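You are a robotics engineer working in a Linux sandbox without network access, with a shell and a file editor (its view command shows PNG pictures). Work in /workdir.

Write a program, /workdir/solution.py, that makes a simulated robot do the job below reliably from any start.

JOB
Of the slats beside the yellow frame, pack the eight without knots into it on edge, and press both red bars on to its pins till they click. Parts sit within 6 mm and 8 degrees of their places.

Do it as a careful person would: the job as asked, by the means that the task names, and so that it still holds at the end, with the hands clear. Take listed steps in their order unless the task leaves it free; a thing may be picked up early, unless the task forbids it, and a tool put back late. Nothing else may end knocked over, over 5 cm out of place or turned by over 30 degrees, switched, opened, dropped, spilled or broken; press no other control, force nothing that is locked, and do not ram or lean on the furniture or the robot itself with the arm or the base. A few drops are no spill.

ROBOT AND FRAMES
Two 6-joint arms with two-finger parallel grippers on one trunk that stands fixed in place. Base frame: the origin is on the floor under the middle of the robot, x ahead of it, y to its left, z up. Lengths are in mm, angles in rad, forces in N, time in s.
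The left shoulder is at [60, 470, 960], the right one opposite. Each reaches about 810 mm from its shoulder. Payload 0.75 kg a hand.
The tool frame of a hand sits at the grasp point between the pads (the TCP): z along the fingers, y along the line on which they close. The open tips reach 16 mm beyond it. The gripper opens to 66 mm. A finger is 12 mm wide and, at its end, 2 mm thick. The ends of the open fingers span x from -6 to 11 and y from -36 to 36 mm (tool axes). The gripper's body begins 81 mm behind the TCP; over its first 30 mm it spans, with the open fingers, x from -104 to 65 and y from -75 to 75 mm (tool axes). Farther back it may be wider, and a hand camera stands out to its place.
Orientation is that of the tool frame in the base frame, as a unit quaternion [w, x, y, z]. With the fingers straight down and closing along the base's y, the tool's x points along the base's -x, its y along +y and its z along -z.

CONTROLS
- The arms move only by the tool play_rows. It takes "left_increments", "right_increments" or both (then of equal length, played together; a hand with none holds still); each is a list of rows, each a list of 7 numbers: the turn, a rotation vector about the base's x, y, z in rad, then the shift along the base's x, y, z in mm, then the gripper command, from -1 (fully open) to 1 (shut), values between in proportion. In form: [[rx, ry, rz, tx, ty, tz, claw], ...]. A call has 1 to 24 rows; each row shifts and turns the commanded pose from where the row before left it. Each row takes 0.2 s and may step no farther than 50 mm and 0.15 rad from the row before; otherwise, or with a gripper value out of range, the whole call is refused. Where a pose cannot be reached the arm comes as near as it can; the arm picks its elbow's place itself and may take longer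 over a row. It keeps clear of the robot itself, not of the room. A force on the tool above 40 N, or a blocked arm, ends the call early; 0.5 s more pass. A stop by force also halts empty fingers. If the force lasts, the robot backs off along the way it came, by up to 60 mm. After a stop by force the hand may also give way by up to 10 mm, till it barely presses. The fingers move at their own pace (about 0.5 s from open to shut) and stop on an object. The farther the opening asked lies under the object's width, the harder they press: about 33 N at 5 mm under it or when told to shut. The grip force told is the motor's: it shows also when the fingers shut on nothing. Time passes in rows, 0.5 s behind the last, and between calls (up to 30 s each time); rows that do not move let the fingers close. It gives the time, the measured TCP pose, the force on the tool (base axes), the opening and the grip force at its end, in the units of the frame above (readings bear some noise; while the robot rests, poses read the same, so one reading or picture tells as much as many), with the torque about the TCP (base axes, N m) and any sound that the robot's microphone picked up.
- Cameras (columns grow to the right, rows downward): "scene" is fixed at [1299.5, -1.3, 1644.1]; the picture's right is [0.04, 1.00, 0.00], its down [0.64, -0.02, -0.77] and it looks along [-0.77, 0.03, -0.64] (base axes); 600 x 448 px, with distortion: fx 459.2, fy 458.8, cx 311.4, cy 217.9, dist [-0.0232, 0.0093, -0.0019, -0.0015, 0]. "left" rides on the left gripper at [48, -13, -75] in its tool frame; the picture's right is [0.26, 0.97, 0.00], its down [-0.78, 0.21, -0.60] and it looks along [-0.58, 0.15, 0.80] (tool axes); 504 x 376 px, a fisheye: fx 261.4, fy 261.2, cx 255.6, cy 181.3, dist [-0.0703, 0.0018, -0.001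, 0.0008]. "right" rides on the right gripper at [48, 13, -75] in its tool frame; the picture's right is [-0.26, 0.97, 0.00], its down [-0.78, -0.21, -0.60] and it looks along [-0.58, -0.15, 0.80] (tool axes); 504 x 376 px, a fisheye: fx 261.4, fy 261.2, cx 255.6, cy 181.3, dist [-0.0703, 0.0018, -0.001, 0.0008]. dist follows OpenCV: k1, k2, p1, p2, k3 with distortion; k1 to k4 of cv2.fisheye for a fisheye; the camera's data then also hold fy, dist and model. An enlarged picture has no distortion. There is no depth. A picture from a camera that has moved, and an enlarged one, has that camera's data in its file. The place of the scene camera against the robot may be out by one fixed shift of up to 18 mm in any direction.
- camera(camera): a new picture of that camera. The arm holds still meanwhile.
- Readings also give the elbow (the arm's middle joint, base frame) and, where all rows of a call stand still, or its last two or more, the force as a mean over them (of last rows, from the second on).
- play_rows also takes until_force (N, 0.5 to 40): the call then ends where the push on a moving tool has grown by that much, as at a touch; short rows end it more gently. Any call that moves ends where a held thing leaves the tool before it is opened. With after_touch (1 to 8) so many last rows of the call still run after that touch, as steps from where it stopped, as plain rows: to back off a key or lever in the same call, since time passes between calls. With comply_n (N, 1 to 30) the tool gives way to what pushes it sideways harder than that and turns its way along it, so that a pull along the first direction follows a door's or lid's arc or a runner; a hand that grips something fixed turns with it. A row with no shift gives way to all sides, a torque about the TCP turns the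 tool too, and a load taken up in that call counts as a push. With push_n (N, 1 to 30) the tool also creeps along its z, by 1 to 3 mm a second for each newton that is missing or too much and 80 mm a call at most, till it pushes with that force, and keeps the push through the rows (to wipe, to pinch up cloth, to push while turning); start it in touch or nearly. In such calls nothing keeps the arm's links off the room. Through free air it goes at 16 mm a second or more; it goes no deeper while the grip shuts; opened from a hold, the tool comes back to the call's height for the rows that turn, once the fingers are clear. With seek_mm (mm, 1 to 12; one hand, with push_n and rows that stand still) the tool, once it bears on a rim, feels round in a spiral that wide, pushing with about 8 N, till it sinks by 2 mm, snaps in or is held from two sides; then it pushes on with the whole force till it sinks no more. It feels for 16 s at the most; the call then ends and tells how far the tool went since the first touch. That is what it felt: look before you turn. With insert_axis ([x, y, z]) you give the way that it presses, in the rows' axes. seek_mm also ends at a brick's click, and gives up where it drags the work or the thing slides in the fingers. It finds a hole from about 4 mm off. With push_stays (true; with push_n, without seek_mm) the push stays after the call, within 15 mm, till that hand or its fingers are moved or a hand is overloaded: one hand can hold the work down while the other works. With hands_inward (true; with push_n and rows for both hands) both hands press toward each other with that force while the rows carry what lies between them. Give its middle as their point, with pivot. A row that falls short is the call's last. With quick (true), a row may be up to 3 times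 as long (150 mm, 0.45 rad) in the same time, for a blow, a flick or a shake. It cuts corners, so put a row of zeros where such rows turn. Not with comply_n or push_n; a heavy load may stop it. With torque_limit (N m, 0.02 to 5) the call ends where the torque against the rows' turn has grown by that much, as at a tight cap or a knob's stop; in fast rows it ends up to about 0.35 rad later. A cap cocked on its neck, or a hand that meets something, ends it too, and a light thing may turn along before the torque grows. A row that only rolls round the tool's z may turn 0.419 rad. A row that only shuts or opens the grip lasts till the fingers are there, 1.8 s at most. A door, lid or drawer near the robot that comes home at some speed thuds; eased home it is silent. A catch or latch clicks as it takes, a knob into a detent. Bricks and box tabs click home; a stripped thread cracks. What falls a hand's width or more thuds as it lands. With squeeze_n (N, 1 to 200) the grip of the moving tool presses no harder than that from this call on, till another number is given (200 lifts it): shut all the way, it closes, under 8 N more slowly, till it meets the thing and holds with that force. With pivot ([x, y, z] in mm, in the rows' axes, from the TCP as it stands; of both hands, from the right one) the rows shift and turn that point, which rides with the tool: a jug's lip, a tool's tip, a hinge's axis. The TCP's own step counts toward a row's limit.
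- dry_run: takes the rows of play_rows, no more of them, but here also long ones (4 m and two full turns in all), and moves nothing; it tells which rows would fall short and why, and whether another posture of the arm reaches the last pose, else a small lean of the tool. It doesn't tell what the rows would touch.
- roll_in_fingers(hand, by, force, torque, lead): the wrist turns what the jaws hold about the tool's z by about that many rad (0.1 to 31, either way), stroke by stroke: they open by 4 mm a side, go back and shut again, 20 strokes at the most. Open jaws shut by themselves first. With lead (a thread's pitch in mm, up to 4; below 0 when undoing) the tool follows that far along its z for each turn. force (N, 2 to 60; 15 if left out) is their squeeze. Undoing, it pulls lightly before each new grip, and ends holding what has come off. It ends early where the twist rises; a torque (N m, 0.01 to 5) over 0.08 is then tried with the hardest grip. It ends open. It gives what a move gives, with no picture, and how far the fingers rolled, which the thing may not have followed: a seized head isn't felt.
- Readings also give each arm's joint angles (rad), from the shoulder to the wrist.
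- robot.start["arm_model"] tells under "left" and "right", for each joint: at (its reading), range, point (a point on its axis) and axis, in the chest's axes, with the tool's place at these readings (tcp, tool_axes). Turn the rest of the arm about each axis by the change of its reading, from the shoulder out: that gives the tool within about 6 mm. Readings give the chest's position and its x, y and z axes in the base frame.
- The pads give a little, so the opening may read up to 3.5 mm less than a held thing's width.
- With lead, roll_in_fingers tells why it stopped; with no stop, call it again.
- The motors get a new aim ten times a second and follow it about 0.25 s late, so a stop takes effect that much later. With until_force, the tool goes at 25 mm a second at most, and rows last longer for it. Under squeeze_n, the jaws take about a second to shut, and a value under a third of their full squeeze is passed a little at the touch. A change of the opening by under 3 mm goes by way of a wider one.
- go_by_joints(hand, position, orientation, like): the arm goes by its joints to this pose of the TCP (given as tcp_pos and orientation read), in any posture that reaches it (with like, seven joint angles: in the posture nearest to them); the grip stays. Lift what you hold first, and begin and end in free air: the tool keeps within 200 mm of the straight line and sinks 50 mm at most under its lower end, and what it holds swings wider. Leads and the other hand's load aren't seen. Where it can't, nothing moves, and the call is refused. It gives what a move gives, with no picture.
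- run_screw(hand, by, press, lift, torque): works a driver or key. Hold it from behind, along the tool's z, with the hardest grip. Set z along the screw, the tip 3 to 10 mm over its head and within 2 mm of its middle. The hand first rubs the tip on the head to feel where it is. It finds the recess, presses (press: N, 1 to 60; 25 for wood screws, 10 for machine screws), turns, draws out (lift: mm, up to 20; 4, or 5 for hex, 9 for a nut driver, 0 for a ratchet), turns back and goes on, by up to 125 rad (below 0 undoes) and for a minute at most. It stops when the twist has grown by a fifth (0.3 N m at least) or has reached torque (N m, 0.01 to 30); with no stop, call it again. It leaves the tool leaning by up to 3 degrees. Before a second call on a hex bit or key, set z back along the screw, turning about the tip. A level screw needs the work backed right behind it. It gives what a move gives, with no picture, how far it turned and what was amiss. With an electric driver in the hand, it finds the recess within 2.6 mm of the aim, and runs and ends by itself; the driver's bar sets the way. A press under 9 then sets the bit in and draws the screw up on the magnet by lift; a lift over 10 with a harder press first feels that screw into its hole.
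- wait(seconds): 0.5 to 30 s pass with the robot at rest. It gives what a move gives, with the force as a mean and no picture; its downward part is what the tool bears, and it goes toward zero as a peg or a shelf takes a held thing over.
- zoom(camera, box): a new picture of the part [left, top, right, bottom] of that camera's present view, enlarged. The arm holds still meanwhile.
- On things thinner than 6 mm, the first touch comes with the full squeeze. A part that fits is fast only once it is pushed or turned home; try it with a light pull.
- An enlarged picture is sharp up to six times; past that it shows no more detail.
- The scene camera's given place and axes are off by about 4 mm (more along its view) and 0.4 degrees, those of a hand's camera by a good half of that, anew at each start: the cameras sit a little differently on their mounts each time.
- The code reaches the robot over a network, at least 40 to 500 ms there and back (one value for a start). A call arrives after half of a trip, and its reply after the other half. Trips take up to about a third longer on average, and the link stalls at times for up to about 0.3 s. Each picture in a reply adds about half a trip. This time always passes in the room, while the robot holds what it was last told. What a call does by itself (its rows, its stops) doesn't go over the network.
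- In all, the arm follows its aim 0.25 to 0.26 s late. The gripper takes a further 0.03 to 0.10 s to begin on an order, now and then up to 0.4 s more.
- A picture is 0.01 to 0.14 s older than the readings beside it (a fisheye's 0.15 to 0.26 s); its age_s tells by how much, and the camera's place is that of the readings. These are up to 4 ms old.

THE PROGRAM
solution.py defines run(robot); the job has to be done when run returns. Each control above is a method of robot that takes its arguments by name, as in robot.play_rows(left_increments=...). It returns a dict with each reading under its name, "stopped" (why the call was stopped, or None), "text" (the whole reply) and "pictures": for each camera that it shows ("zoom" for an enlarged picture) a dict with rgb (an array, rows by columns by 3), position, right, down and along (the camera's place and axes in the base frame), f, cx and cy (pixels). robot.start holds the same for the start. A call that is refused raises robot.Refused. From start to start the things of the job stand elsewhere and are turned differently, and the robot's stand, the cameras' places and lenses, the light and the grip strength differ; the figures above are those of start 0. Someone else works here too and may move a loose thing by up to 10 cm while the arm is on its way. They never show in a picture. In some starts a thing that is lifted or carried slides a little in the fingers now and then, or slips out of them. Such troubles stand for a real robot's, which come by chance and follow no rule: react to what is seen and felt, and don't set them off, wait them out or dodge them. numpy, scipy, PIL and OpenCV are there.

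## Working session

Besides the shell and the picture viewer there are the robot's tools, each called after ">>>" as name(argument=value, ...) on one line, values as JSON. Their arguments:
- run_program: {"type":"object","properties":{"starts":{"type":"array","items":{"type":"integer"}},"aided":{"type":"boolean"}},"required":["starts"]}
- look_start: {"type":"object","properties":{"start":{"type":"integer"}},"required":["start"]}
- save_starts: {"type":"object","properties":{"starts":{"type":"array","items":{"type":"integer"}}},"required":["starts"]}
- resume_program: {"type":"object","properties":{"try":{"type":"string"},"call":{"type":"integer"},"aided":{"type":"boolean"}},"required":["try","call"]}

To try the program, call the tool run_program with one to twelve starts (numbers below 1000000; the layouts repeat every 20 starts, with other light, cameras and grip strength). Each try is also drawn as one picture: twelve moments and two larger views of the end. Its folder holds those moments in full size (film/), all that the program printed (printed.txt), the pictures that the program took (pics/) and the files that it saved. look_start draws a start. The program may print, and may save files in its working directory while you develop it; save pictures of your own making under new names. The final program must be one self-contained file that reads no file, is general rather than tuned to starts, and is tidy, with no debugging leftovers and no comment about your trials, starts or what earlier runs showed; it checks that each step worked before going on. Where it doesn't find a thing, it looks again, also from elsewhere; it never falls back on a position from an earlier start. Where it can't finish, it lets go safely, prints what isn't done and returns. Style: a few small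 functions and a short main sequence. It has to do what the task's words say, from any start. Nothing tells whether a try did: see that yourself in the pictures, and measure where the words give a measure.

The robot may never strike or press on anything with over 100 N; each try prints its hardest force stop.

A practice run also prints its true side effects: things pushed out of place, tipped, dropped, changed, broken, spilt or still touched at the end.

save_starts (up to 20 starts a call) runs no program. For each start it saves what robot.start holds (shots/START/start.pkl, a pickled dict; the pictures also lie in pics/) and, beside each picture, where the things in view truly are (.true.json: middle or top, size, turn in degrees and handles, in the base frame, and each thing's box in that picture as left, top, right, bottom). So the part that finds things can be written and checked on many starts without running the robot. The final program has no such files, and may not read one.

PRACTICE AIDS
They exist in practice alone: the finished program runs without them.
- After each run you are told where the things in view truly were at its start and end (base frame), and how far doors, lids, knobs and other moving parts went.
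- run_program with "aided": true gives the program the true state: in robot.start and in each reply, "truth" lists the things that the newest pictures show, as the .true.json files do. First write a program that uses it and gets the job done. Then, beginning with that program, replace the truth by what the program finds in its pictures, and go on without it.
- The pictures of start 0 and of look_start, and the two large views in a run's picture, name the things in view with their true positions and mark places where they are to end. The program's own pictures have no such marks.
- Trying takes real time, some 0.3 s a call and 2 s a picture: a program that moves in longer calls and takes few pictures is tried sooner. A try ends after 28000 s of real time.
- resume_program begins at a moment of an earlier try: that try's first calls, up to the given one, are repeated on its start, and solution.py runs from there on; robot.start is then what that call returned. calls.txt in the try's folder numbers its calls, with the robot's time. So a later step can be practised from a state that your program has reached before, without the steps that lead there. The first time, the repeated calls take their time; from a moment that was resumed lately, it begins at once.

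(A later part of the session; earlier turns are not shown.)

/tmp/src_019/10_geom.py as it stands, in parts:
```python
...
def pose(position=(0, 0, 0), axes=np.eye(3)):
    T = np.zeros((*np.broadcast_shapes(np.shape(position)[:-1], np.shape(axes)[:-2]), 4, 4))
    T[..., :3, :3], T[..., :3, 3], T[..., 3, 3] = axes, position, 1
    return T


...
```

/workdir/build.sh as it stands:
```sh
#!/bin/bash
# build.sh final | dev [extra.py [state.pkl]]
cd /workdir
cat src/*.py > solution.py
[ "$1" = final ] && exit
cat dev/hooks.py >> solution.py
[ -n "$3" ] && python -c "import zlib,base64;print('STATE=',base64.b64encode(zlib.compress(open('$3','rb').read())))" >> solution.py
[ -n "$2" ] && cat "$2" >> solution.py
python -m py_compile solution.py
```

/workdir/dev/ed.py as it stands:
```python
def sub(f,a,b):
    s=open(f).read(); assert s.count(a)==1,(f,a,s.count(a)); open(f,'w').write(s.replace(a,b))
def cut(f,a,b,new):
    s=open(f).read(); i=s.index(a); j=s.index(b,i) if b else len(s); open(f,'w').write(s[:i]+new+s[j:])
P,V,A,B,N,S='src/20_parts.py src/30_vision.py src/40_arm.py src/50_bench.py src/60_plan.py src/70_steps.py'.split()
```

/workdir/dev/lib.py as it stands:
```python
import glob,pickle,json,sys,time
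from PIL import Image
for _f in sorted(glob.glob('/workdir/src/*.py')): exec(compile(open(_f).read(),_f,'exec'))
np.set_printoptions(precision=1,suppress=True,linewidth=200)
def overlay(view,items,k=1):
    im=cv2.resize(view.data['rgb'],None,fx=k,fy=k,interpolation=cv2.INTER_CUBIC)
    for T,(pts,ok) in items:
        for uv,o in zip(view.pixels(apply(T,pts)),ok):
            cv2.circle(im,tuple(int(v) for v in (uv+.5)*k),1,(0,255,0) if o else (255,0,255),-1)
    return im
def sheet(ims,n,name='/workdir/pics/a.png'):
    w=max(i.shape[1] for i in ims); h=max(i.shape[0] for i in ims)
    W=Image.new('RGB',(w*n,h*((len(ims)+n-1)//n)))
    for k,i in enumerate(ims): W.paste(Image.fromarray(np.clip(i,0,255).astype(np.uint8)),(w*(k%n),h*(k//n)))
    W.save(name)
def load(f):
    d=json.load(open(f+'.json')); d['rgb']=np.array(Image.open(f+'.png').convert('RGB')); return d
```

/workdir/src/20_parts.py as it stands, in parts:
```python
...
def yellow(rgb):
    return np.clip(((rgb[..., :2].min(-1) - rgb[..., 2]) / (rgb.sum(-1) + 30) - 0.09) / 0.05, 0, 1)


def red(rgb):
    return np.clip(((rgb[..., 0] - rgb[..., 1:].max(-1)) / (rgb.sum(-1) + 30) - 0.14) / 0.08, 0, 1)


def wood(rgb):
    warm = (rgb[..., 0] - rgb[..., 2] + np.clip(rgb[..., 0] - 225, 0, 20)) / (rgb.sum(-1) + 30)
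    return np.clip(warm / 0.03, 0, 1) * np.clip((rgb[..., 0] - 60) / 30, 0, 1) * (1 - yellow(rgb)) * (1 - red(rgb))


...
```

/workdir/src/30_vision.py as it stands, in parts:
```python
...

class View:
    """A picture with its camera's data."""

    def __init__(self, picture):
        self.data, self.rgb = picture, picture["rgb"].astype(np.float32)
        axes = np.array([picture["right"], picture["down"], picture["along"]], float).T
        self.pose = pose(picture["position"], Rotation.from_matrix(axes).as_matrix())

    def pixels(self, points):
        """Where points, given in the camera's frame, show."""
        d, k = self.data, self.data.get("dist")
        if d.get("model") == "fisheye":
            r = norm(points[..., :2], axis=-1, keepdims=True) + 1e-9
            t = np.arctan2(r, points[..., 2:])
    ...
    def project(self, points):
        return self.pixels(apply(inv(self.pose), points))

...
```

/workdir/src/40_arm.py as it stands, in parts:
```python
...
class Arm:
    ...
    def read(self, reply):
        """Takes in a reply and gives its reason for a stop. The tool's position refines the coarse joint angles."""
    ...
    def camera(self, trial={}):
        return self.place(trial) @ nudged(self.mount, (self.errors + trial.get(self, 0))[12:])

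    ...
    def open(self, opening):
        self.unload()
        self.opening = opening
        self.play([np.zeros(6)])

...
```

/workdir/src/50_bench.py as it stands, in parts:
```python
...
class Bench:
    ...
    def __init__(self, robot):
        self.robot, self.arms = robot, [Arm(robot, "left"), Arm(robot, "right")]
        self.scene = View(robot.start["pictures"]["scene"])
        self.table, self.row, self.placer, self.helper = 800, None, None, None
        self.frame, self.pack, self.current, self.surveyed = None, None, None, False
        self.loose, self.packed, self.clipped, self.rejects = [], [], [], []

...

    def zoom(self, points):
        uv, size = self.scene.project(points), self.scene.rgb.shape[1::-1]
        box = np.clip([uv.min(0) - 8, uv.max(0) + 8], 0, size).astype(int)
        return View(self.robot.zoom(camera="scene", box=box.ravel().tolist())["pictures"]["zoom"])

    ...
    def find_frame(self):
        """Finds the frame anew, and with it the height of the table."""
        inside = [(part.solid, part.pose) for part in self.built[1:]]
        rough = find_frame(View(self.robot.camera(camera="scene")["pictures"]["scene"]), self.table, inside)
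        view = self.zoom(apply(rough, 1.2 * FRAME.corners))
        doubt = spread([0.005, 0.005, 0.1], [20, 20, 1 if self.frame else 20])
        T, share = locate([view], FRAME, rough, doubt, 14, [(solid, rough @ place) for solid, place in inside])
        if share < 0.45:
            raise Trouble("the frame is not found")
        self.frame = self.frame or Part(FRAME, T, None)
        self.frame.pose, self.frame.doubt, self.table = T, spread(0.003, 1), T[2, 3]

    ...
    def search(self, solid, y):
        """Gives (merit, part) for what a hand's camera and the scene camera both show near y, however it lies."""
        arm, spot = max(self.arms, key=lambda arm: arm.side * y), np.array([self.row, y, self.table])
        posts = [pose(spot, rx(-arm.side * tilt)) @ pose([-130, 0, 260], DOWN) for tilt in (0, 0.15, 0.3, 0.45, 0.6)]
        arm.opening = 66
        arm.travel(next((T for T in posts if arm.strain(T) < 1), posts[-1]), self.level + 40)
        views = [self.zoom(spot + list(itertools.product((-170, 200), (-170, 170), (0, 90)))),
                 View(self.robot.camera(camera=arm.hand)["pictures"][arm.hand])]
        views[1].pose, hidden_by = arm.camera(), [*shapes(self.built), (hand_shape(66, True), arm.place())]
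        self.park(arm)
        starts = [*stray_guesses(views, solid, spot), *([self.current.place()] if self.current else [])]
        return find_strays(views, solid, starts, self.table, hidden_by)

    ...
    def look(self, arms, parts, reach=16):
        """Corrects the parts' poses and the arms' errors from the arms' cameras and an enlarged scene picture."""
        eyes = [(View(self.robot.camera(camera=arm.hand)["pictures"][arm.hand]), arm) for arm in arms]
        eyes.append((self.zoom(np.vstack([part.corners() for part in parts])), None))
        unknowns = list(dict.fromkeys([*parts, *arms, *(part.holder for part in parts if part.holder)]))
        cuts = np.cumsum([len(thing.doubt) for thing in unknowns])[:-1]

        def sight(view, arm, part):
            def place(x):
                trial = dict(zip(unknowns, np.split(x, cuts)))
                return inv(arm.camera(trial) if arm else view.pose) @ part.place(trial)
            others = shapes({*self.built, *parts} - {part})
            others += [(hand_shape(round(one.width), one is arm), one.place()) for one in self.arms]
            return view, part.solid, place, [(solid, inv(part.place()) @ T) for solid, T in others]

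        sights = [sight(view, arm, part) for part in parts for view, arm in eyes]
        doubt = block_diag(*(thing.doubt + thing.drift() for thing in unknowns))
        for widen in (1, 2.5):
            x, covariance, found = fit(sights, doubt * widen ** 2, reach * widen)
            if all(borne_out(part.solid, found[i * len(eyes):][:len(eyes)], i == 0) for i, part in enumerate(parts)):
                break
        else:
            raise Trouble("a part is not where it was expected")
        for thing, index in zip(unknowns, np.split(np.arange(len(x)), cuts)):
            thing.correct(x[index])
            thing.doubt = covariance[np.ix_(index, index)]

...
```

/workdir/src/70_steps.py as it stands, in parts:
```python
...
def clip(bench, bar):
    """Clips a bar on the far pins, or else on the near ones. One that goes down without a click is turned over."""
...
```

```bash
cd /workdir && python - <<'E'
exec(open('dev/ed.py').read())
sub(P,'np.clip(rgb[..., 0] - 225, 0, 20))','np.clip(rgb[..., 0] - 190, 0, 40))')
sub(V,'''class View:
    """A picture with its camera's data."""

    def __init__(self, picture):
        self.data, self.rgb = picture, picture["rgb"].astype(np.float32)
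''','''def white_balance(picture):
    """Gains that take a strong colour cast out. The dark parts of a picture are mostly the robot, which is grey."""
    rgb = picture["rgb"][picture["rgb"].max(-1) > 15].astype(float)
    dark = rgb[rgb.sum(1) < np.percentile(rgb.sum(1), 25)]
    cast = np.log(dark.mean(0) / dark.mean())
    return np.exp(np.clip(cast, -0.04, 0.08) - cast)


class View:
    """A picture with its camera's data."""

    def __init__(self, picture, gains=1):
        self.data, self.rgb = picture, np.minimum(picture["rgb"] * gains, 255).astype(np.float32)
''')
sub(B,'''        self.scene = View(robot.start["pictures"]["scene"])
''','''        self.scene = View(robot.start["pictures"]["scene"])
        self.gains = {camera: white_balance(picture) for camera, picture in robot.start["pictures"].items()}
''')
sub(B,'''    def zoom(self, points):''','''    def picture(self, camera):
        return View(self.robot.camera(camera=camera)["pictures"][camera], self.gains[camera])

    def zoom(self, points):''')
sub(B,'''box=box.ravel().tolist())["pictures"]["zoom"])''','''box=box.ravel().tolist())["pictures"]["zoom"], self.gains["scene"])''')
sub(B,'''View(self.robot.camera(camera="scene")["pictures"]["scene"])''','self.picture("scene")')
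sub(B,'''(0, 90)))),
                 View(self.robot.camera(camera=arm.hand)["pictures"][arm.hand])]''','''(0, 90)))), self.picture(arm.hand)]''')
sub(B,'''(View(self.robot.camera(camera=arm.hand)["pictures"][arm.hand]), arm)''','(self.picture(arm.hand), arm)')
E
cat > dev/t27.py <<'E'
exec(open('dev/lib.py').read())
import os
S=sorted(map(int,os.listdir('shots'))); R={k:[] for k in('scene','left','right')}
for s in S:
    st=pickle.load(open(f'shots/{s}/start.pkl','rb'))
    for k in R:
        g=white_balance(st['pictures'][k]); v=View(st['pictures'][k],g); rgb=v.rgb
        tr=json.load(open(glob.glob(f'shots/{s}/pics/*{k}.true.json')[0]))['things']; c=[]
        for t in tr:
            if 'clean' in t['name'] and 'box' in t:
                b=t['box']; u,w=int((b[0]+b[2])/2),int((b[1]+b[3])/2)
                if b[2]-b[0]>25 and w>2 and u>2:
                    p=np.median(rgb[w-2:w+3,u-2:u+3].reshape(-1,3),0)
                    if p.min()>110 and p[0]>160: c.append(p)
        if c: c=np.array(c); i=wood(c).argmin(); R[k].append((wood(c)[i],s,c[i].astype(int).tolist(),g.round(2).tolist(),rgb))
ims=[]
for k in R:
    print(k,'gains',[(r[1],r[3]) for r in R[k] if np.abs(np.log(r[3])).max()>0.04])
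    for r in sorted(R[k],key=lambda r:r[0])[:5]:
        print('  %.2f'%r[0],*r[1:4])
for k,s in ('scene',62),('right',173),('right',108),('left',5),('scene',5),('left',101):
    rgb=[r for r in R[k] if r[1]==s][0][4]; ims.append(cv2.resize(rgb,(300,224),interpolation=cv2.INTER_AREA)); ims.append(cv2.resize(np.dstack([red(rgb)+yellow(rgb)+wood(rgb),yellow(rgb)+wood(rgb),wood(rgb)])*255,(300,224),interpolation=cv2.INTER_AREA))
sheet(ims,4,'/tmp/a.png')
E
python dev/t27.py
```

```text
scene gains [(4, [1.0, 1.0, 1.07]), (6, [1.06, 1.0, 1.0]), (7, [1.06, 1.0, 0.98]), (9, [1.06, 1.0, 0.97]), (18, [1.1, 1.0, 0.97]), (62, [1.55, 1.0, 0.8]), (100, [1.05, 1.0, 1.0]), (116, [0.99, 1.0, 1.06]), (117, [1.06, 1.0, 1.0]), (126, [1.11, 1.0, 0.95]), (170, [1.08, 1.0, 0.98]), (178, [1.05, 1.0, 1.0])]
  0.01 8 [230, 193, 114] [1.0, 1.0, 1.0]
  0.19 135 [242, 198, 121] [1.0, 1.0, 1.0]
  1.00 0 [238, 224, 199] [1.0, 1.0, 1.0]
  1.00 1 [255, 225, 182] [1.0, 1.0, 1.0]
  1.00 2 [198, 184, 145] [1.0, 1.0, 1.0]
left gains [(5, [0.98, 1.0, 1.06]), (101, [1.08, 1.0, 0.96]), (108, [0.99, 1.0, 1.07]), (157, [1.0, 1.0, 1.05]), (164, [0.98, 1.0, 1.05]), (165, [0.99, 1.0, 1.05])]
  0.90 154 [187, 178, 171] [1.0, 1.0, 1.03]
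  1.00 0 [255, 236, 207] [1.0, 1.0, 1.0]
  1.00 1 [237, 220, 193] [0.99, 1.0, 1.04]
  1.00 2 [255, 253, 232] [1.0, 1.0, 1.0]
  1.00 3 [242, 224, 204] [1.02, 1.0, 1.0]
right gains [(4, [1.0, 1.0, 1.06]), (101, [1.05, 1.0, 0.99]), (102, [1.05, 1.0, 0.98]), (105, [0.96, 1.0, 1.05]), (112, [1.05, 1.0, 1.0]), (125, [1.05, 1.0, 0.99]), (139, [0.96, 1.01, 1.04]), (156, [0.99, 1.0, 1.06]), (173, [1.05, 1.0, 1.0]), (174, [1.05, 1.0, 1.0])]
  0.00 140 [255, 225, 118] [1.0, 1.0, 1.0]
  0.00 144 [172, 170, 182] [1.0, 1.0, 1.0]
  1.00 0 [245, 241, 225] [1.0, 1.0, 1.0]
  1.00 1 [232, 215, 180] [1.0, 1.0, 1.02]
  1.00 2 [255, 249, 202] [1.0, 1.0, 1.0]
numpy/_core/fromnumeric.py:3860: RuntimeWarning: Mean of empty slice.
  return _methods._mean(a, axis=axis, dtype=dtype,
numpy/_core/_methods.py:136: RuntimeWarning: invalid value encountered in divide
  ret = um.true_divide(
```

View /tmp/a.png

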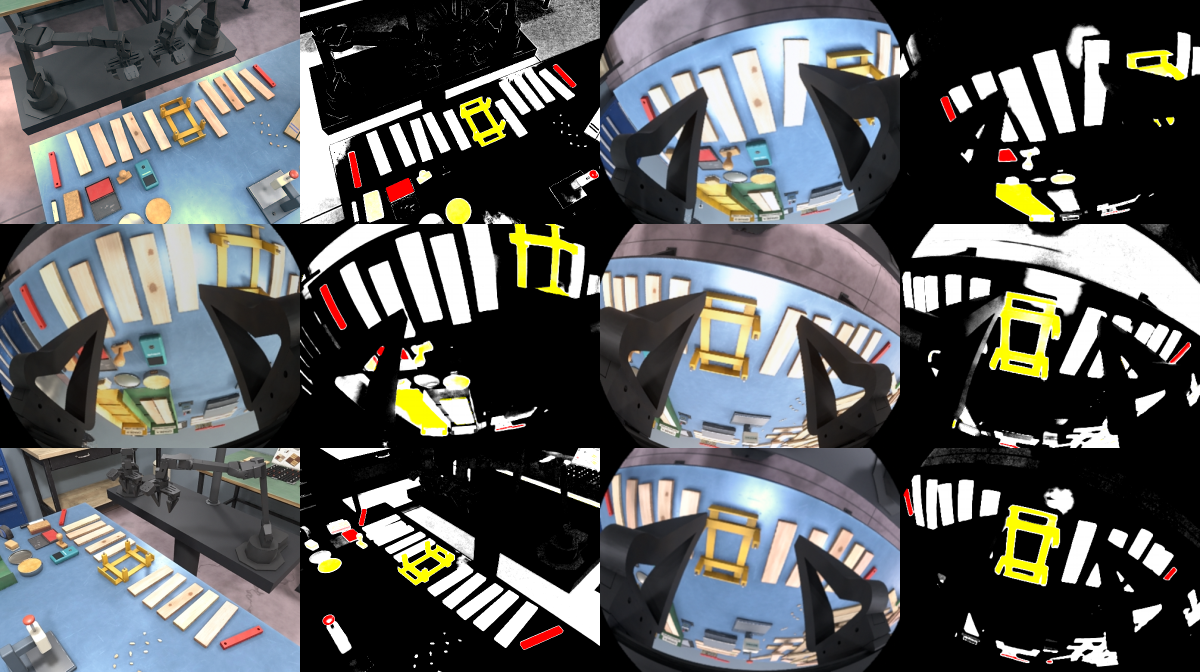

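```bash
cd /workdir && cat > dev/t28.py <<'E'
exec(open('dev/lib.py').read())
import os
S=[s for s in sorted(map(int,os.listdir('shots'))) if s>=62]; R=[]
for s in S:
    st=pickle.load(open(f'shots/{s}/start.pkl','rb')); p=st['pictures']['scene']; v=View(p)
    tr=json.load(open(glob.glob(f'shots/{s}/pics/*scene.true.json')[0]))['things']; f=np.array([t for t in tr if 'frame' in t['name']][0]['centre'])
    parts=np.array([t['centre'] for t in tr if 'slat' in t['name'] or 'keeper' in t['name']])
    ends=np.vstack([parts+[110,0,0],parts-[110,0,0]]); uv=v.project(ends); margin=min(uv.min(),(np.array([600,448])-uv).min())
    d=v.pose[:3,3]-f; g=cv2.cvtColor(p['rgb'],cv2.COLOR_RGB2GRAY).astype(np.float32)
    def noise(k): g=cv2.cvtColor(st['pictures'][k]['rgb'],cv2.COLOR_RGB2GRAY).astype(np.float32)[60:300,120:380]; return np.median(np.abs(cv2.Laplacian(g,-1))+np.random.uniform(0,1,g.shape))
    def sharp(k): g=cv2.cvtColor(st['pictures'][k]['rgb'],cv2.COLOR_RGB2GRAY).astype(np.float32); return np.percentile(np.abs(cv2.Laplacian(g,-1)),99.5)/np.percentile(np.abs(cv2.Laplacian(cv2.GaussianBlur(g,(0,0),2),-1)),99.5)
    R.append([s,norm(d)/p['f'],np.degrees(np.arcsin(d[2]/norm(d))),np.degrees(np.arctan2(d[1],d[0])),margin,len(parts),noise('scene'),min(sharp('left'),sharp('right')),max(noise('left'),noise('right')),st['chest position'][2]])
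R=np.array(R)
for i,n in enumerate('mm/px elev azim margin parts noise hsharp hnoise chest'.split(),1):
    o=np.argsort(R[:,i]); print(n,[(int(R[j,0]),round(float(R[j,i]),1)) for j in o[:4]],round(np.median(R[:,i]),1),[(int(R[j,0]),round(float(R[j,i]),1)) for j in o[-4:]])
E
python dev/t28.py
```

```text
mm/px [(157, 2.1), (160, 2.2), (122, 2.2), (120, 2.2)] 2.5 [(106, 2.8), (151, 2.9), (170, 3.0), (139, 3.1)]
elev [(127, 36.2), (100, 36.3), (159, 36.3), (133, 36.7)] 48.7 [(117, 59.7), (112, 61.1), (173, 62.1), (123, 62.2)]
azim [(133, -82.1), (106, -81.5), (151, -74.1), (105, -68.1)] -25.1 [(170, 66.1), (161, 73.4), (126, 76.6), (139, 83.8)]
margin [(112, -88.8), (132, -48.3), (136, -37.9), (152, 26.2)] 45.4 [(129, 70.8), (166, 76.8), (174, 81.8), (156, 87.0)]
parts [(101, 11.0), (110, 11.0), (113, 11.0), (127, 11.0)] 12.0 [(177, 12.0), (178, 12.0), (132, 13.0), (112, 14.0)]
noise [(125, 3.4), (114, 3.4), (130, 3.5), (153, 3.6)] 4.1 [(142, 4.8), (107, 5.0), (163, 5.0), (139, 5.8)]
hsharp [(168, 3.8), (102, 3.8), (177, 3.9), (157, 4.0)] 5.9 [(122, 8.2), (114, 8.6), (167, 9.1), (103, 9.1)]
hnoise [(177, 3.5), (155, 3.5), (152, 3.5), (173, 3.5)] 3.8 [(116, 4.0), (100, 4.1), (172, 4.2), (137, 4.2)]
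chest [(157, 959.7), (149, 959.8), (158, 959.8), (104, 959.9)] 960.0 [(169, 960.2), (163, 960.2), (164, 960.2), (177, 960.2)]
```

```bash
cd /workdir && ./build.sh dev && cp -r src /tmp/src_021
```

```text
(no output)
```

>>> run_program(starts=[62,173,121,135,108,125,139,106,151,170,127,136], aided=false)

```text
start 62: the program ran to its end; ended at 1340 s after 734 calls; force stops 0; side effects: none; picture: runs/025_start62/film.png
truly, at the start (base frame, mm): pack frame middle [446.0, 91.0, 840.0], turned -91.0 degrees; clean short slat middle [488.0, 228.0, 807.0], turned 1.0 degrees; clean short slat middle [391.0, 311.0, 807.0], turned 2.0 degrees; clean short slat middle [388.0, 470.0, 807.0], turned -1.0 degrees; clean short slat middle [418.0, 560.0, 807.0], turned 8.0 degrees; clean short slat middle [432.0, -37.0, 807.0], turned -2.0 degrees; clean short slat middle [407.0, -207.0, 807.0], turned -5.0 degrees; clean short slat middle [393.0, -294.0, 807.0], turned 1.0 degrees; clean short slat middle [384.0, -403.0, 807.0], turned 2.0 degrees; keeper bar middle [391.0, 636.0, 808.0], turned -179.0 degrees; keeper bar middle [416.0, -518.0, 808.0], turned -4.0 degrees; knotty short slat middle [403.0, -130.0, 807.0], turned 1.0 degrees; meter on key middle [578.0, -170.0, 825.0], slid to -0.0 (shut 0.0, open 2.0); knotty short slat middle [404.0, 392.0, 807.0], turned 0.0 degrees; rubber stamp middle [580.0, -260.0, 839.0], turned -82.0 degrees; moisture meter middle [610.0, -170.0, 813.0], turned -90.0 degrees
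truly, at the end (base frame, mm): pack frame middle [446.0, 91.0, 840.0], turned -91.0 degrees; clean short slat middle [446.0, 37.0, 841.0], turned -1.0 degrees; clean short slat middle [445.0, 67.0, 841.0], turned -1.0 degrees; clean short slat middle [445.0, 97.0, 841.0], turned -1.0 degrees; clean short slat middle [446.0, 127.0, 841.0], turned -1.0 degrees; clean short slat middle [448.0, 52.0, 841.0], turned 179.0 degrees; clean short slat middle [446.0, 82.0, 841.0], turned -1.0 degrees; clean short slat middle [446.0, 112.0, 841.0], turned -1.0 degrees; clean short slat middle [446.0, 143.0, 841.0], turned -1.0 degrees; keeper bar middle [514.0, 90.0, 875.0], turned -91.0 degrees; keeper bar middle [378.0, 93.0, 875.0], turned -91.0 degrees; knotty short slat middle [404.0, 392.0, 807.0], turned 0.0 degrees; knotty short slat middle [403.0, -130.0, 807.0], turned 1.0 degrees; rubber stamp middle [580.0, -260.0, 839.0], turned -82.0 degrees; ink pad middle [620.0, -370.0, 808.0], turned -90.0 degrees; sanding block middle [600.0, -485.0, 815.0], turned -6.0 degrees
truly, parts that move: meter on key slides from 0 (shut) to 2 (open) mm: -0 at the start, -0 to -0 on the way, -0 at the end; gauge plunger slides from 0 (shut) to 40 (open) mm: -0 at the start, -0 to -0 on the way, -0 at the end

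start 173: the program ran to its end; ended at 1707 s after 761 calls; force stops 0; side effects: none; picture: runs/025_start173/film.png
truly, at the start (base frame, mm): pack frame middle [543.0, 0.0, 840.0], turned -89.0 degrees; clean short slat middle [486.0, 124.0, 807.0], turned -1.0 degrees; clean short slat middle [521.0, 212.0, 807.0], turned 5.0 degrees; clean short slat middle [497.0, 375.0, 807.0], turned -3.0 degrees; clean short slat middle [490.0, 461.0, 807.0], turned 2.0 degrees; clean short slat middle [496.0, -144.0, 807.0], turned -8.0 degrees; clean short slat middle [520.0, -314.0, 807.0], turned -1.0 degrees; clean short slat middle [507.0, -389.0, 807.0], turned -4.0 degrees; clean short slat middle [517.0, -480.0, 807.0], turned -2.0 degrees; keeper bar middle [460.0, 572.0, 808.0], turned 21.0 degrees; keeper bar middle [499.0, -558.0, 808.0], turned 164.0 degrees; knotty short slat middle [503.0, -230.0, 807.0], turned 1.0 degrees; knotty short slat middle [503.0, 292.0, 807.0], turned 0.0 degrees; meter on key middle [678.0, -270.0, 825.0], slid to -0.0 (shut 0.0, open 2.0); rubber stamp middle [680.0, -360.0, 839.0], turned -82.0 degrees; moisture meter middle [710.0, -270.0, 813.0], turned -90.0 degrees
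truly, at the end (base frame, mm): pack frame middle [500.0, -94.0, 840.0], turned -95.0 degrees; clean short slat middle [504.0, -70.0, 841.0], turned -5.0 degrees; clean short slat middle [499.0, -100.0, 841.0], turned -5.0 degrees; clean short slat middle [496.0, -130.0, 841.0], turned -5.0 degrees; clean short slat middle [496.0, -145.0, 841.0], turned -5.0 degrees; clean short slat middle [505.0, -40.0, 841.0], turned 175.0 degrees; clean short slat middle [504.0, -55.0, 841.0], turned 175.0 degrees; clean short slat middle [502.0, -85.0, 841.0], turned 175.0 degrees; clean short slat middle [498.0, -115.0, 841.0], turned -5.0 degrees; keeper bar middle [432.0, -88.0, 875.0], turned 85.0 degrees; keeper bar middle [567.0, -100.0, 875.0], turned 85.0 degrees; knotty short slat middle [503.0, 292.0, 807.0], turned 0.0 degrees; knotty short slat middle [503.0, -230.0, 807.0], turned 1.0 degrees
truly, parts that move: meter on key slides from 0 (shut) to 2 (open) mm: -0 at the start, -0 to -0 on the way, -0 at the end

start 121: the program ran to its end; ended at 1403 s after 737 calls; force stops 0; side effects: none; picture: runs/025_start121/film.png
truly, at the start (base frame, mm): pack frame middle [460.0, 77.0, 840.0], turned -89.0 degrees; clean short slat middle [444.0, 223.0, 807.0], turned 6.0 degrees; clean short slat middle [437.0, 313.0, 807.0], turned 2.0 degrees; clean short slat middle [426.0, 474.0, 807.0], turned 1.0 degrees; clean short slat middle [434.0, 541.0, 807.0], turned 0.0 degrees; clean short slat middle [424.0, -49.0, 807.0], turned -2.0 degrees; clean short slat middle [416.0, -207.0, 807.0], turned 6.0 degrees; clean short slat middle [402.0, -292.0, 807.0], turned -3.0 degrees; clean short slat middle [382.0, -387.0, 807.0],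 turned 5.0 degrees; keeper bar middle [453.0, 623.0, 808.0], turned 171.0 degrees; keeper bar middle [365.0, -473.0, 808.0], turned -163.0 degrees; knotty short slat middle [403.0, -130.0, 807.0], turned 1.0 degrees; meter on key middle [578.0, -170.0, 825.0], slid to -0.0 (shut 0.0, open 2.0); rubber stamp middle [580.0, -260.0, 839.0], turned -82.0 degrees; moisture meter middle [610.0, -170.0, 813.0], turned -90.0 degrees; knotty short slat middle [403.0, 392.0, 807.0], turned 0.0 degrees
truly, at the end (base frame, mm): pack frame middle [460.0, 77.0, 840.0], turned -89.0 degrees; clean short slat middle [464.0, 22.0, 841.0], turned -179.0 degrees; clean short slat middle [462.0, 52.0, 841.0], turned -179.0 degrees; clean short slat middle [461.0, 82.0, 841.0], turned 1.0 degrees; clean short slat middle [461.0, 112.0, 841.0], turned 1.0 degrees; clean short slat middle [462.0, 37.0, 841.0], turned -179.0 degrees; clean short slat middle [462.0, 67.0, 841.0], turned 1.0 degrees; clean short slat middle [461.0, 97.0, 841.0], turned 1.0 degrees; clean short slat middle [461.0, 129.0, 841.0], turned 1.0 degrees; keeper bar middle [528.0, 78.0, 875.0], turned 92.0 degrees; keeper bar middle [392.0, 75.0, 875.0], turned 91.0 degrees; knotty short slat middle [403.0, 392.0, 807.0], turned 0.0 degrees; knotty short slat middle [403.0, -130.0, 807.0], turned 1.0 degrees; rubber stamp middle [580.0, -260.0, 839.0], turned -82.0 degrees; ink pad middle [620.0, -370.0, 808.0], turned -90.0 degrees; sanding block middle [600.0, -485.0, 815.0], turned -6.0 degrees
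truly, parts that move: meter on key slides from 0 (shut) to 2 (open) mm: -0 at the start, -0 to -0 on the way, -0 at the end

start 135: the program ran to its end; ended at 1687 s after 836 calls; force stops 0; side effects: none; picture: runs/025_start135/film.png
truly, at the start (base frame, mm): pack frame middle [447.0, 38.0, 840.0], turned -88.0 degrees; clean short slat middle [490.0, 179.0, 807.0], turned -6.0 degrees; clean short slat middle [512.0, 265.0, 807.0], turned 4.0 degrees; clean short slat middle [487.0, 429.0, 807.0], turned -4.0 degrees; clean short slat middle [471.0, 515.0, 807.0], turned 3.0 degrees; clean short slat middle [474.0, -106.0, 807.0], turned 4.0 degrees; clean short slat middle [430.0, -266.0, 807.0], turned -5.0 degrees; clean short slat middle [427.0, -346.0, 807.0], turned -1.0 degrees; clean short slat middle [454.0, -433.0, 807.0], turned -6.0 degrees; keeper bar middle [451.0, 611.0, 808.0], turned 8.0 degrees; keeper bar middle [434.0, -546.0, 808.0], turned 28.0 degrees; knotty short slat middle [453.0, -180.0, 807.0], turned 1.0 degrees; meter on key middle [628.0, -220.0, 825.0], slid to -0.0 (shut 0.0, open 2.0); rubber stamp middle [630.0, -310.0, 839.0], turned -82.0 degrees; moisture meter middle [660.0, -220.0, 813.0], turned -90.0 degrees; ink pad middle [670.0, -420.0, 808.0], turned -90.0 degrees
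truly, at the end (base frame, mm): pack frame middle [447.0, 38.0, 840.0], turned -88.0 degrees; clean short slat middle [450.0, -17.0, 841.0], turned 2.0 degrees; clean short slat middle [449.0, 13.0, 841.0], turned 2.0 degrees; clean short slat middle [447.0, 43.0, 841.0], turned 2.0 degrees; clean short slat middle [446.0, 73.0, 841.0], turned 2.0 degrees; clean short slat middle [450.0, -2.0, 841.0], turned -178.0 degrees; clean short slat middle [449.0, 28.0, 841.0], turned 2.0 degrees; clean short slat middle [448.0, 58.0, 841.0], turned -178.0 degrees; clean short slat middle [446.0, 90.0, 841.0], turned 2.0 degrees; keeper bar middle [515.0, 40.0, 875.0], turned 92.0 degrees; keeper bar middle [379.0, 35.0, 875.0], turned -88.0 degrees; knotty short slat middle [453.0, 342.0, 807.0], turned 0.0 degrees; knotty short slat middle [453.0, -180.0, 807.0], turned 1.0 degrees; rubber stamp middle [630.0, -310.0, 839.0], turned -82.0 degrees
truly, parts that move: meter on key slides from 0 (shut) to 2 (open) mm: -0 at the start, -0 to -0 on the way, -0 at the end; gauge plunger slides from 0 (shut) to 40 (open) mm: -0 at the start, -0 to -0 on the way, -0 at the end
a part is not where it was expected
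a part is not where it was expected
a part is not where it was expected
a part slipped out of the right hand

start 108: the program ran to its end; ended at 1757 s after 747 calls; force stops 0; side effects: none; picture: runs/025_start108/film.png
truly, at the start (base frame, mm): pack frame middle [387.0, 82.0, 840.0], turned -92.0 degrees; clean short slat middle [421.0, 219.0, 807.0], turned 178.0 degrees; clean short slat middle [509.0, 321.0, 807.0], turned 1.0 degrees; clean short slat middle [377.0, 486.0, 807.0], turned 2.0 degrees; clean short slat middle [403.0, 566.0, 807.0], turned -4.0 degrees; clean short slat middle [377.0, -61.0, 807.0], turned 1.0 degrees; clean short slat middle [381.0, -199.0, 807.0], turned 180.0 degrees; clean short slat middle [421.0, -286.0, 807.0], turned -1.0 degrees; clean short slat middle [386.0, -373.0, 807.0], turned 1.0 degrees; keeper bar middle [361.0, 662.0, 808.0], turned 180.0 degrees; keeper bar middle [369.0, -504.0, 808.0], turned -1.0 degrees; knotty short slat middle [403.0, -130.0, 807.0], turned 1.0 degrees; meter on key middle [578.0, -170.0, 825.0], slid to -0.0 (shut 0.0, open 2.0); knotty short slat middle [404.0, 392.0, 807.0], turned 0.0 degrees; rubber stamp middle [580.0, -260.0, 839.0], turned -82.0 degrees; moisture meter middle [610.0, -170.0, 813.0], turned -90.0 degrees
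truly, at the end (base frame, mm): pack frame middle [389.0, 162.0, 840.0], turned -83.0 degrees; clean short slat middle [396.0, 108.0, 841.0], turned 7.0 degrees; clean short slat middle [393.0, 123.0, 841.0], turned 7.0 degrees; clean short slat middle [390.0, 153.0, 841.0], turned -173.0 degrees; clean short slat middle [387.0, 168.0, 841.0], turned -173.0 degrees; clean short slat middle [390.0, 138.0, 841.0], turned 7.0 degrees; clean short slat middle [385.0, 183.0, 841.0], turned -173.0 degrees; clean short slat middle [383.0, 198.0, 841.0], turned 7.0 degrees; clean short slat middle [381.0, 213.0, 841.0], turned 6.0 degrees; keeper bar middle [457.0, 170.0, 875.0], turned -83.0 degrees; keeper bar middle [322.0, 155.0, 875.0], turned -84.0 degrees; knotty short slat middle [404.0, 392.0, 807.0], turned 0.0 degrees; knotty short slat middle [403.0, -130.0, 807.0], turned 1.0 degrees; rubber stamp middle [580.0, -260.0, 839.0], turned -82.0 degrees; ink pad middle [620.0, -370.0, 808.0], turned -90.0 degrees; sanding block middle [600.0, -485.0, 815.0], turned -6.0 degrees
truly, parts that move: meter on key slides from 0 (shut) to 2 (open) mm: -0 at the start, -0 to -0 on the way, -0 at the end
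a part is not where it was expected

start 125: the program ran to its end; ended at 1579 s after 777 calls; force stops 0; side effects: none; picture: runs/025_start125/film.png
truly, at the start (base frame, mm): pack frame middle [529.0, 79.0, 840.0], turned -87.0 degrees; clean short slat middle [513.0, 228.0, 807.0], turned -1.0 degrees; clean short slat middle [509.0, 310.0, 807.0], turned 4.0 degrees; clean short slat middle [490.0, 463.0, 807.0], turned 2.0 degrees; clean short slat middle [484.0, 553.0, 807.0], turned 5.0 degrees; clean short slat middle [505.0, -48.0, 807.0], turned 0.0 degrees; clean short slat middle [512.0, -224.0, 807.0], turned -1.0 degrees; clean short slat middle [518.0, -297.0, 807.0], turned -2.0 degrees; clean short slat middle [502.0, -376.0, 807.0], turned 0.0 degrees; keeper bar middle [470.0, 647.0, 808.0], turned -19.0 degrees; keeper bar middle [550.0, -509.0, 808.0], turned -123.0 degrees; knotty short slat middle [503.0, -130.0, 807.0], turned 1.0 degrees; knotty short slat middle [503.0, 392.0, 807.0], turned 0.0 degrees
truly, at the end (base frame, mm): pack frame middle [484.0, 170.0, 840.0], turned -87.0 degrees; clean short slat middle [488.0, 116.0, 841.0], turned -177.0 degrees; clean short slat middle [487.0, 130.0, 841.0], turned -177.0 degrees; clean short slat middle [485.0, 160.0, 841.0], turned 3.0 degrees; clean short slat middle [485.0, 175.0, 841.0], turned 3.0 degrees; clean short slat middle [485.0, 145.0, 841.0], turned 3.0 degrees; clean short slat middle [484.0, 190.0, 841.0], turned 3.0 degrees; clean short slat middle [483.0, 205.0, 841.0], turned 3.0 degrees; clean short slat middle [479.0, 221.0, 841.0], turned 3.0 degrees; keeper bar middle [552.0, 174.0, 875.0], turned -87.0 degrees; keeper bar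 middle [416.0, 166.0, 875.0], turned -87.0 degrees; knotty short slat middle [503.0, 392.0, 807.0], turned 0.0 degrees; knotty short slat middle [503.0, -130.0, 807.0], turned 1.0 degrees
truly, parts that move: meter on key slides from 0 (shut) to 2 (open) mm: -0 at the start, -0 to -0 on the way, -0 at the end; gauge plunger slides from 0 (shut) to 40 (open) mm: -0 at the start, -0 to -0 on the way, -0 at the end
a part is not where it was expected

start 139: the program ran to its end; ended at 2472 s after 1049 calls; force stops 0; side effects: none; picture: runs/025_start139/film.png
truly, at the start (base frame, mm): pack frame middle [517.0, 90.0, 840.0], turned -91.0 degrees; clean short slat middle [490.0, 220.0, 807.0], turned -5.0 degrees; clean short slat middle [586.0, 315.0, 807.0], turned -3.0 degrees; clean short slat middle [484.0, 474.0, 807.0], turned -5.0 degrees; clean short slat middle [477.0, 571.0, 807.0], turned 1.0 degrees; clean short slat middle [490.0, -47.0, 807.0], turned 1.0 degrees; clean short slat middle [486.0, -222.0, 807.0], turned -1.0 degrees; clean short slat middle [500.0, -297.0, 807.0], turned 3.0 degrees; clean short slat middle [502.0, -376.0, 807.0], turned 0.0 degrees; keeper bar middle [526.0, 644.0, 808.0], turned -169.0 degrees; keeper bar middle [524.0, -469.0, 808.0], turned -30.0 degrees; knotty short slat middle [503.0, -130.0, 807.0], turned 1.0 degrees; knotty short slat middle [504.0, 392.0, 807.0], turned 0.0 degrees
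truly, at the end (base frame, mm): pack frame middle [487.0, 157.0, 840.0], turned -89.0 degrees; clean short slat middle [488.0, 102.0, 841.0], turned -179.0 degrees; clean short slat middle [488.0, 117.0, 841.0], turned -179.0 degrees; clean short slat middle [489.0, 147.0, 841.0], turned 1.0 degrees; clean short slat middle [488.0, 162.0, 841.0], turned 1.0 degrees; clean short slat middle [487.0, 132.0, 841.0], turned 1.0 degrees; clean short slat middle [487.0, 177.0, 841.0], turned 1.0 degrees; clean short slat middle [488.0, 192.0, 841.0], turned 1.0 degrees; clean short slat middle [475.0, 208.0, 848.0], turned 1.0 degrees; keeper bar middle [526.0, 644.0, 808.0], turned -169.0 degrees; keeper bar middle [524.0, -469.0, 808.0], turned -30.0 degrees; knotty short slat middle [504.0, 392.0, 807.0], turned 0.0 degrees; knotty short slat middle [503.0, -130.0, 807.0], turned 1.0 degrees
truly, parts that move: meter on key slides from 0 (shut) to 2 (open) mm: -0 at the start, -0 to -0 on the way, -0 at the end
a slat does not go down into the frame
the last slat does not go into the gap
a slat does not stand on the frame's bed
a part is not where it was expected
a part is not where it was expected
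the left hand shut to 0 mm, not 50
the left hand shut to 0 mm, not 50
the left hand shut to 0 mm, not 50
Not done: only 7 of 8 slats are packed and 0 of 2 bars are on.

start 106: the program ran to its end; ended at 1511 s after 745 calls; force stops 0; side effects: none; picture: runs/025_start106/film.png
truly, at the start (base frame, mm): pack frame middle [545.0, 90.0, 840.0], turned -100.0 degrees; clean short slat middle [505.0, 228.0, 807.0], turned 0.0 degrees; clean short slat middle [479.0, 321.0, 807.0], turned -1.0 degrees; clean short slat middle [524.0, 471.0, 807.0], turned 8.0 degrees; clean short slat middle [526.0, 558.0, 807.0], turned 0.0 degrees; clean short slat middle [530.0, -58.0, 807.0], turned -2.0 degrees; clean short slat middle [485.0, -206.0, 807.0], turned 3.0 degrees; clean short slat middle [507.0, -282.0, 807.0], turned -2.0 degrees; clean short slat middle [519.0, -378.0, 807.0], turned -5.0 degrees; keeper bar middle [489.0, 645.0, 808.0], turned 0.0 degrees; keeper bar middle [470.0, -475.0, 808.0], turned 24.0 degrees; knotty short slat middle [503.0, -130.0, 807.0], turned 1.0 degrees; knotty short slat middle [503.0, 392.0, 807.0], turned 0.0 degrees; meter on key middle [678.0, -170.0, 825.0], slid to -0.0 (shut 0.0, open 2.0); rubber stamp middle [680.0, -260.0, 839.0], turned -82.0 degrees; moisture meter middle [710.0, -170.0, 813.0], turned -90.0 degrees
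truly, at the end (base frame, mm): pack frame middle [499.0, 184.0, 840.0], turned -95.0 degrees; clean short slat middle [495.0, 130.0, 841.0], turned 175.0 degrees; clean short slat middle [496.0, 145.0, 841.0], turned -5.0 degrees; clean short slat middle [495.0, 160.0, 841.0], turned -5.0 degrees; clean short slat middle [499.0, 190.0, 841.0], turned -5.0 degrees; clean short slat middle [499.0, 174.0, 841.0], turned -5.0 degrees; clean short slat middle [503.0, 205.0, 841.0], turned -5.0 degrees; clean short slat middle [503.0, 220.0, 841.0], turned -5.0 degrees; clean short slat middle [502.0, 237.0, 841.0], turned -5.0 degrees; keeper bar middle [567.0, 178.0, 875.0], turned -95.0 degrees; keeper bar middle [431.0, 190.0, 875.0], turned -95.0 degrees; knotty short slat middle [503.0, 392.0, 807.0], turned 0.0 degrees; knotty short slat middle [503.0, -130.0, 807.0], turned 1.0 degrees
truly, parts that move: meter on key slides from 0 (shut) to 2 (open) mm: -0 at the start, -0 to -0 on the way, -0 at the end

start 151: the program ran to its end; ended at 1496 s after 788 calls; force stops 0; side effects: none; picture: runs/025_start151/film.png
truly, at the start (base frame, mm): pack frame middle [558.0, -13.0, 840.0], turned -90.0 degrees; clean short slat middle [590.0, 135.0, 807.0], turned -1.0 degrees; clean short slat middle [627.0, 218.0, 807.0], turned 2.0 degrees; clean short slat middle [576.0, 358.0, 807.0], turned 1.0 degrees; clean short slat middle [535.0, 449.0, 807.0], turned -1.0 degrees; clean short slat middle [596.0, -150.0, 807.0], turned 3.0 degrees; clean short slat middle [548.0, -317.0, 807.0], turned 4.0 degrees; clean short slat middle [547.0, -395.0, 807.0], turned -3.0 degrees; clean short slat middle [536.0, -471.0, 807.0], turned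 0.0 degrees; keeper bar middle [506.0, 541.0, 808.0], turned -7.0 degrees; keeper bar middle [510.0, -601.0, 808.0], turned 66.0 degrees; knotty short slat middle [553.0, -230.0, 807.0], turned 1.0 degrees; knotty short slat middle [553.0, 292.0, 807.0], turned 0.0 degrees
truly, at the end (base frame, mm): pack frame middle [529.0, -78.0, 840.0], turned -93.0 degrees; clean short slat middle [533.0, -54.0, 841.0], turned -3.0 degrees; clean short slat middle [530.0, -84.0, 841.0], turned -3.0 degrees; clean short slat middle [528.0, -114.0, 841.0], turned 177.0 degrees; clean short slat middle [527.0, -132.0, 841.0], turned -3.0 degrees; clean short slat middle [534.0, -24.0, 841.0], turned -3.0 degrees; clean short slat middle [533.0, -39.0, 841.0], turned 177.0 degrees; clean short slat middle [532.0, -69.0, 841.0], turned 177.0 degrees; clean short slat middle [531.0, -99.0, 841.0], turned -3.0 degrees; keeper bar middle [462.0, -74.0, 875.0], turned -93.0 degrees; keeper bar middle [597.0, -82.0, 875.0], turned 87.0 degrees; knotty short slat middle [553.0, 292.0, 807.0], turned 0.0 degrees; knotty short slat middle [553.0, -230.0, 807.0], turned 1.0 degrees
truly, parts that move: meter on key slides from 0 (shut) to 2 (open) mm: -0 at the start, -0 to -0 on the way, -0 at the end; gauge plunger slides from 0 (shut) to 40 (open) mm: -0 at the start, -0 to -0 on the way, -0 at the end

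start 170: the program ran to its end; ended at 1563 s after 766 calls; force stops 0; side effects: none; picture: runs/025_start170/film.png
truly, at the start (base frame, mm): pack frame middle [610.0, 93.0, 840.0], turned -94.0 degrees; clean short slat middle [582.0, 238.0, 807.0], turned -2.0 degrees; clean short slat middle [540.0, 317.0, 807.0], turned 1.0 degrees; clean short slat middle [534.0, 458.0, 807.0], turned 0.0 degrees; clean short slat middle [559.0, 540.0, 807.0], turned -3.0 degrees; clean short slat middle [546.0, -54.0, 807.0], turned -4.0 degrees; clean short slat middle [559.0, -216.0, 807.0], turned 5.0 degrees; clean short slat middle [555.0, -294.0, 807.0], turned 1.0 degrees; clean short slat middle [556.0, -385.0, 807.0], turned -1.0 degrees; keeper bar middle [595.0, 659.0, 808.0], turned -20.0 degrees; keeper bar middle [510.0, -468.0, 808.0], turned -165.0 degrees; knotty short slat middle [553.0, -130.0, 807.0], turned 1.0 degrees; knotty short slat middle [554.0, 392.0, 807.0], turned 0.0 degrees
truly, at the end (base frame, mm): pack frame middle [546.0, 167.0, 840.0], turned -86.0 degrees; clean short slat middle [551.0, 113.0, 841.0], turned -176.0 degrees; clean short slat middle [550.0, 128.0, 841.0], turned -176.0 degrees; clean short slat middle [548.0, 157.0, 841.0], turned 4.0 degrees; clean short slat middle [546.0, 173.0, 841.0], turned -175.0 degrees; clean short slat middle [550.0, 143.0, 841.0], turned 4.0 degrees; clean short slat middle [545.0, 188.0, 841.0], turned 5.0 degrees; clean short slat middle [543.0, 203.0, 841.0], turned -175.0 degrees; clean short slat middle [541.0, 218.0, 841.0], turned 5.0 degrees; keeper bar middle [613.0, 172.0, 875.0], turned -86.0 degrees; keeper bar middle [478.0, 162.0, 875.0],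 turned -85.0 degrees; knotty short slat middle [554.0, 392.0, 807.0], turned 0.0 degrees
truly, parts that move: meter on key slides from 0 (shut) to 2 (open) mm: -0 at the start, -0 to -0 on the way, -0 at the end

start 127: the program ran to its end; ended at 1593 s after 788 calls; force stops 0; side effects: none; picture: runs/025_start127/film.png
truly, at the start (base frame, mm): pack frame middle [525.0, 101.0, 840.0], turned -90.0 degrees; clean short slat middle [538.0, 228.0, 807.0], turned -1.0 degrees; clean short slat middle [483.0, 305.0, 807.0], turned 2.0 degrees; clean short slat middle [519.0, 486.0, 807.0], turned 0.0 degrees; clean short slat middle [488.0, 557.0, 807.0], turned -2.0 degrees; clean short slat middle [592.0, -42.0, 807.0], turned -6.0 degrees; clean short slat middle [491.0, -226.0, 807.0], turned 0.0 degrees; clean short slat middle [505.0, -294.0, 807.0], turned 1.0 degrees; clean short slat middle [494.0, -366.0, 807.0], turned 1.0 degrees; keeper bar middle [470.0, 654.0, 808.0], turned -14.0 degrees; keeper bar middle [497.0, -496.0, 808.0], turned -26.0 degrees; knotty short slat middle [503.0, -130.0, 807.0], turned 1.0 degrees; rubber stamp middle [680.0, -260.0, 839.0], turned -82.0 degrees; moisture meter middle [710.0, -170.0, 813.0], turned -90.0 degrees; ink pad middle [720.0, -370.0, 808.0], turned -90.0 degrees
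truly, at the end (base frame, mm): pack frame middle [480.0, 176.0, 840.0], turned -88.0 degrees; clean short slat middle [483.0, 122.0, 841.0], turned -178.0 degrees; clean short slat middle [484.0, 137.0, 841.0], turned -178.0 degrees; clean short slat middle [481.0, 167.0, 841.0], turned 2.0 degrees; clean short slat middle [479.0, 182.0, 841.0], turned -178.0 degrees; clean short slat middle [482.0, 152.0, 841.0], turned 2.0 degrees; clean short slat middle [482.0, 197.0, 841.0], turned 2.0 degrees; clean short slat middle [481.0, 212.0, 841.0], turned 2.0 degrees; clean short slat middle [478.0, 228.0, 841.0], turned 1.0 degrees; keeper bar middle [548.0, 178.0, 875.0], turned -88.0 degrees; keeper bar middle [412.0, 174.0, 875.0], turned 92.0 degrees; knotty short slat middle [503.0, 392.0, 807.0], turned 0.0 degrees; knotty short slat middle [503.0, -130.0, 807.0], turned 1.0 degrees
truly, parts that move: meter on key slides from 0 (shut) to 2 (open) mm: -0 at the start, -0 to -0 on the way, -0 at the end
a part is not where it was expected

start 136: the program ran to its end; ended at 1663 s after 760 calls; force stops 0; side effects: none; picture: runs/025_start136/film.png
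truly, at the start (base frame, mm): pack frame middle [546.0, -60.0, 840.0], turned -96.0 degrees; clean short slat middle [584.0, 78.0, 807.0], turned -2.0 degrees; clean short slat middle [535.0, 173.0, 807.0], turned -2.0 degrees; clean short slat middle [488.0, 336.0, 807.0], turned 0.0 degrees; clean short slat middle [518.0, 418.0, 807.0], turned 1.0 degrees; clean short slat middle [486.0, -211.0, 807.0], turned -1.0 degrees; clean short slat middle [479.0, -356.0, 807.0], turned 0.0 degrees; clean short slat middle [486.0, -431.0, 807.0], turned 1.0 degrees; clean short slat middle [502.0, -507.0, 807.0], turned -4.0 degrees; keeper bar middle [501.0, 490.0, 808.0], turned 2.0 degrees; keeper bar middle [500.0, -627.0, 808.0], turned 50.0 degrees; knotty short slat middle [503.0, -280.0, 807.0], turned 1.0 degrees; blue-marked slat middle [764.0, 518.0, 807.0], turned -67.0 degrees
truly, at the end (base frame, mm): pack frame middle [484.0, -130.0, 840.0], turned -99.0 degrees; clean short slat middle [487.0, -105.0, 841.0], turned -9.0 degrees; clean short slat middle [482.0, -135.0, 841.0], turned -9.0 degrees; clean short slat middle [478.0, -165.0, 841.0], turned -9.0 degrees; clean short slat middle [476.0, -179.0, 841.0], turned -9.0 degrees; clean short slat middle [493.0, -76.0, 841.0], turned 171.0 degrees; clean short slat middle [490.0, -90.0, 841.0], turned -9.0 degrees; clean short slat middle [485.0, -120.0, 841.0], turned -9.0 degrees; clean short slat middle [481.0, -150.0, 841.0], turned -9.0 degrees; keeper bar middle [417.0, -119.0, 875.0], turned 81.0 degrees; keeper bar middle [551.0, -140.0, 875.0], turned 81.0 degrees; knotty short slat middle [503.0, -280.0, 807.0], turned 1.0 degrees; knotty short slat middle [503.0, 242.0, 807.0], turned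 0.0 degrees
truly, parts that move: meter on key slides from 0 (shut) to 2 (open) mm: -0 at the start, -0 to -0 on the way, -0 at the end
a part is not where it was expected
```

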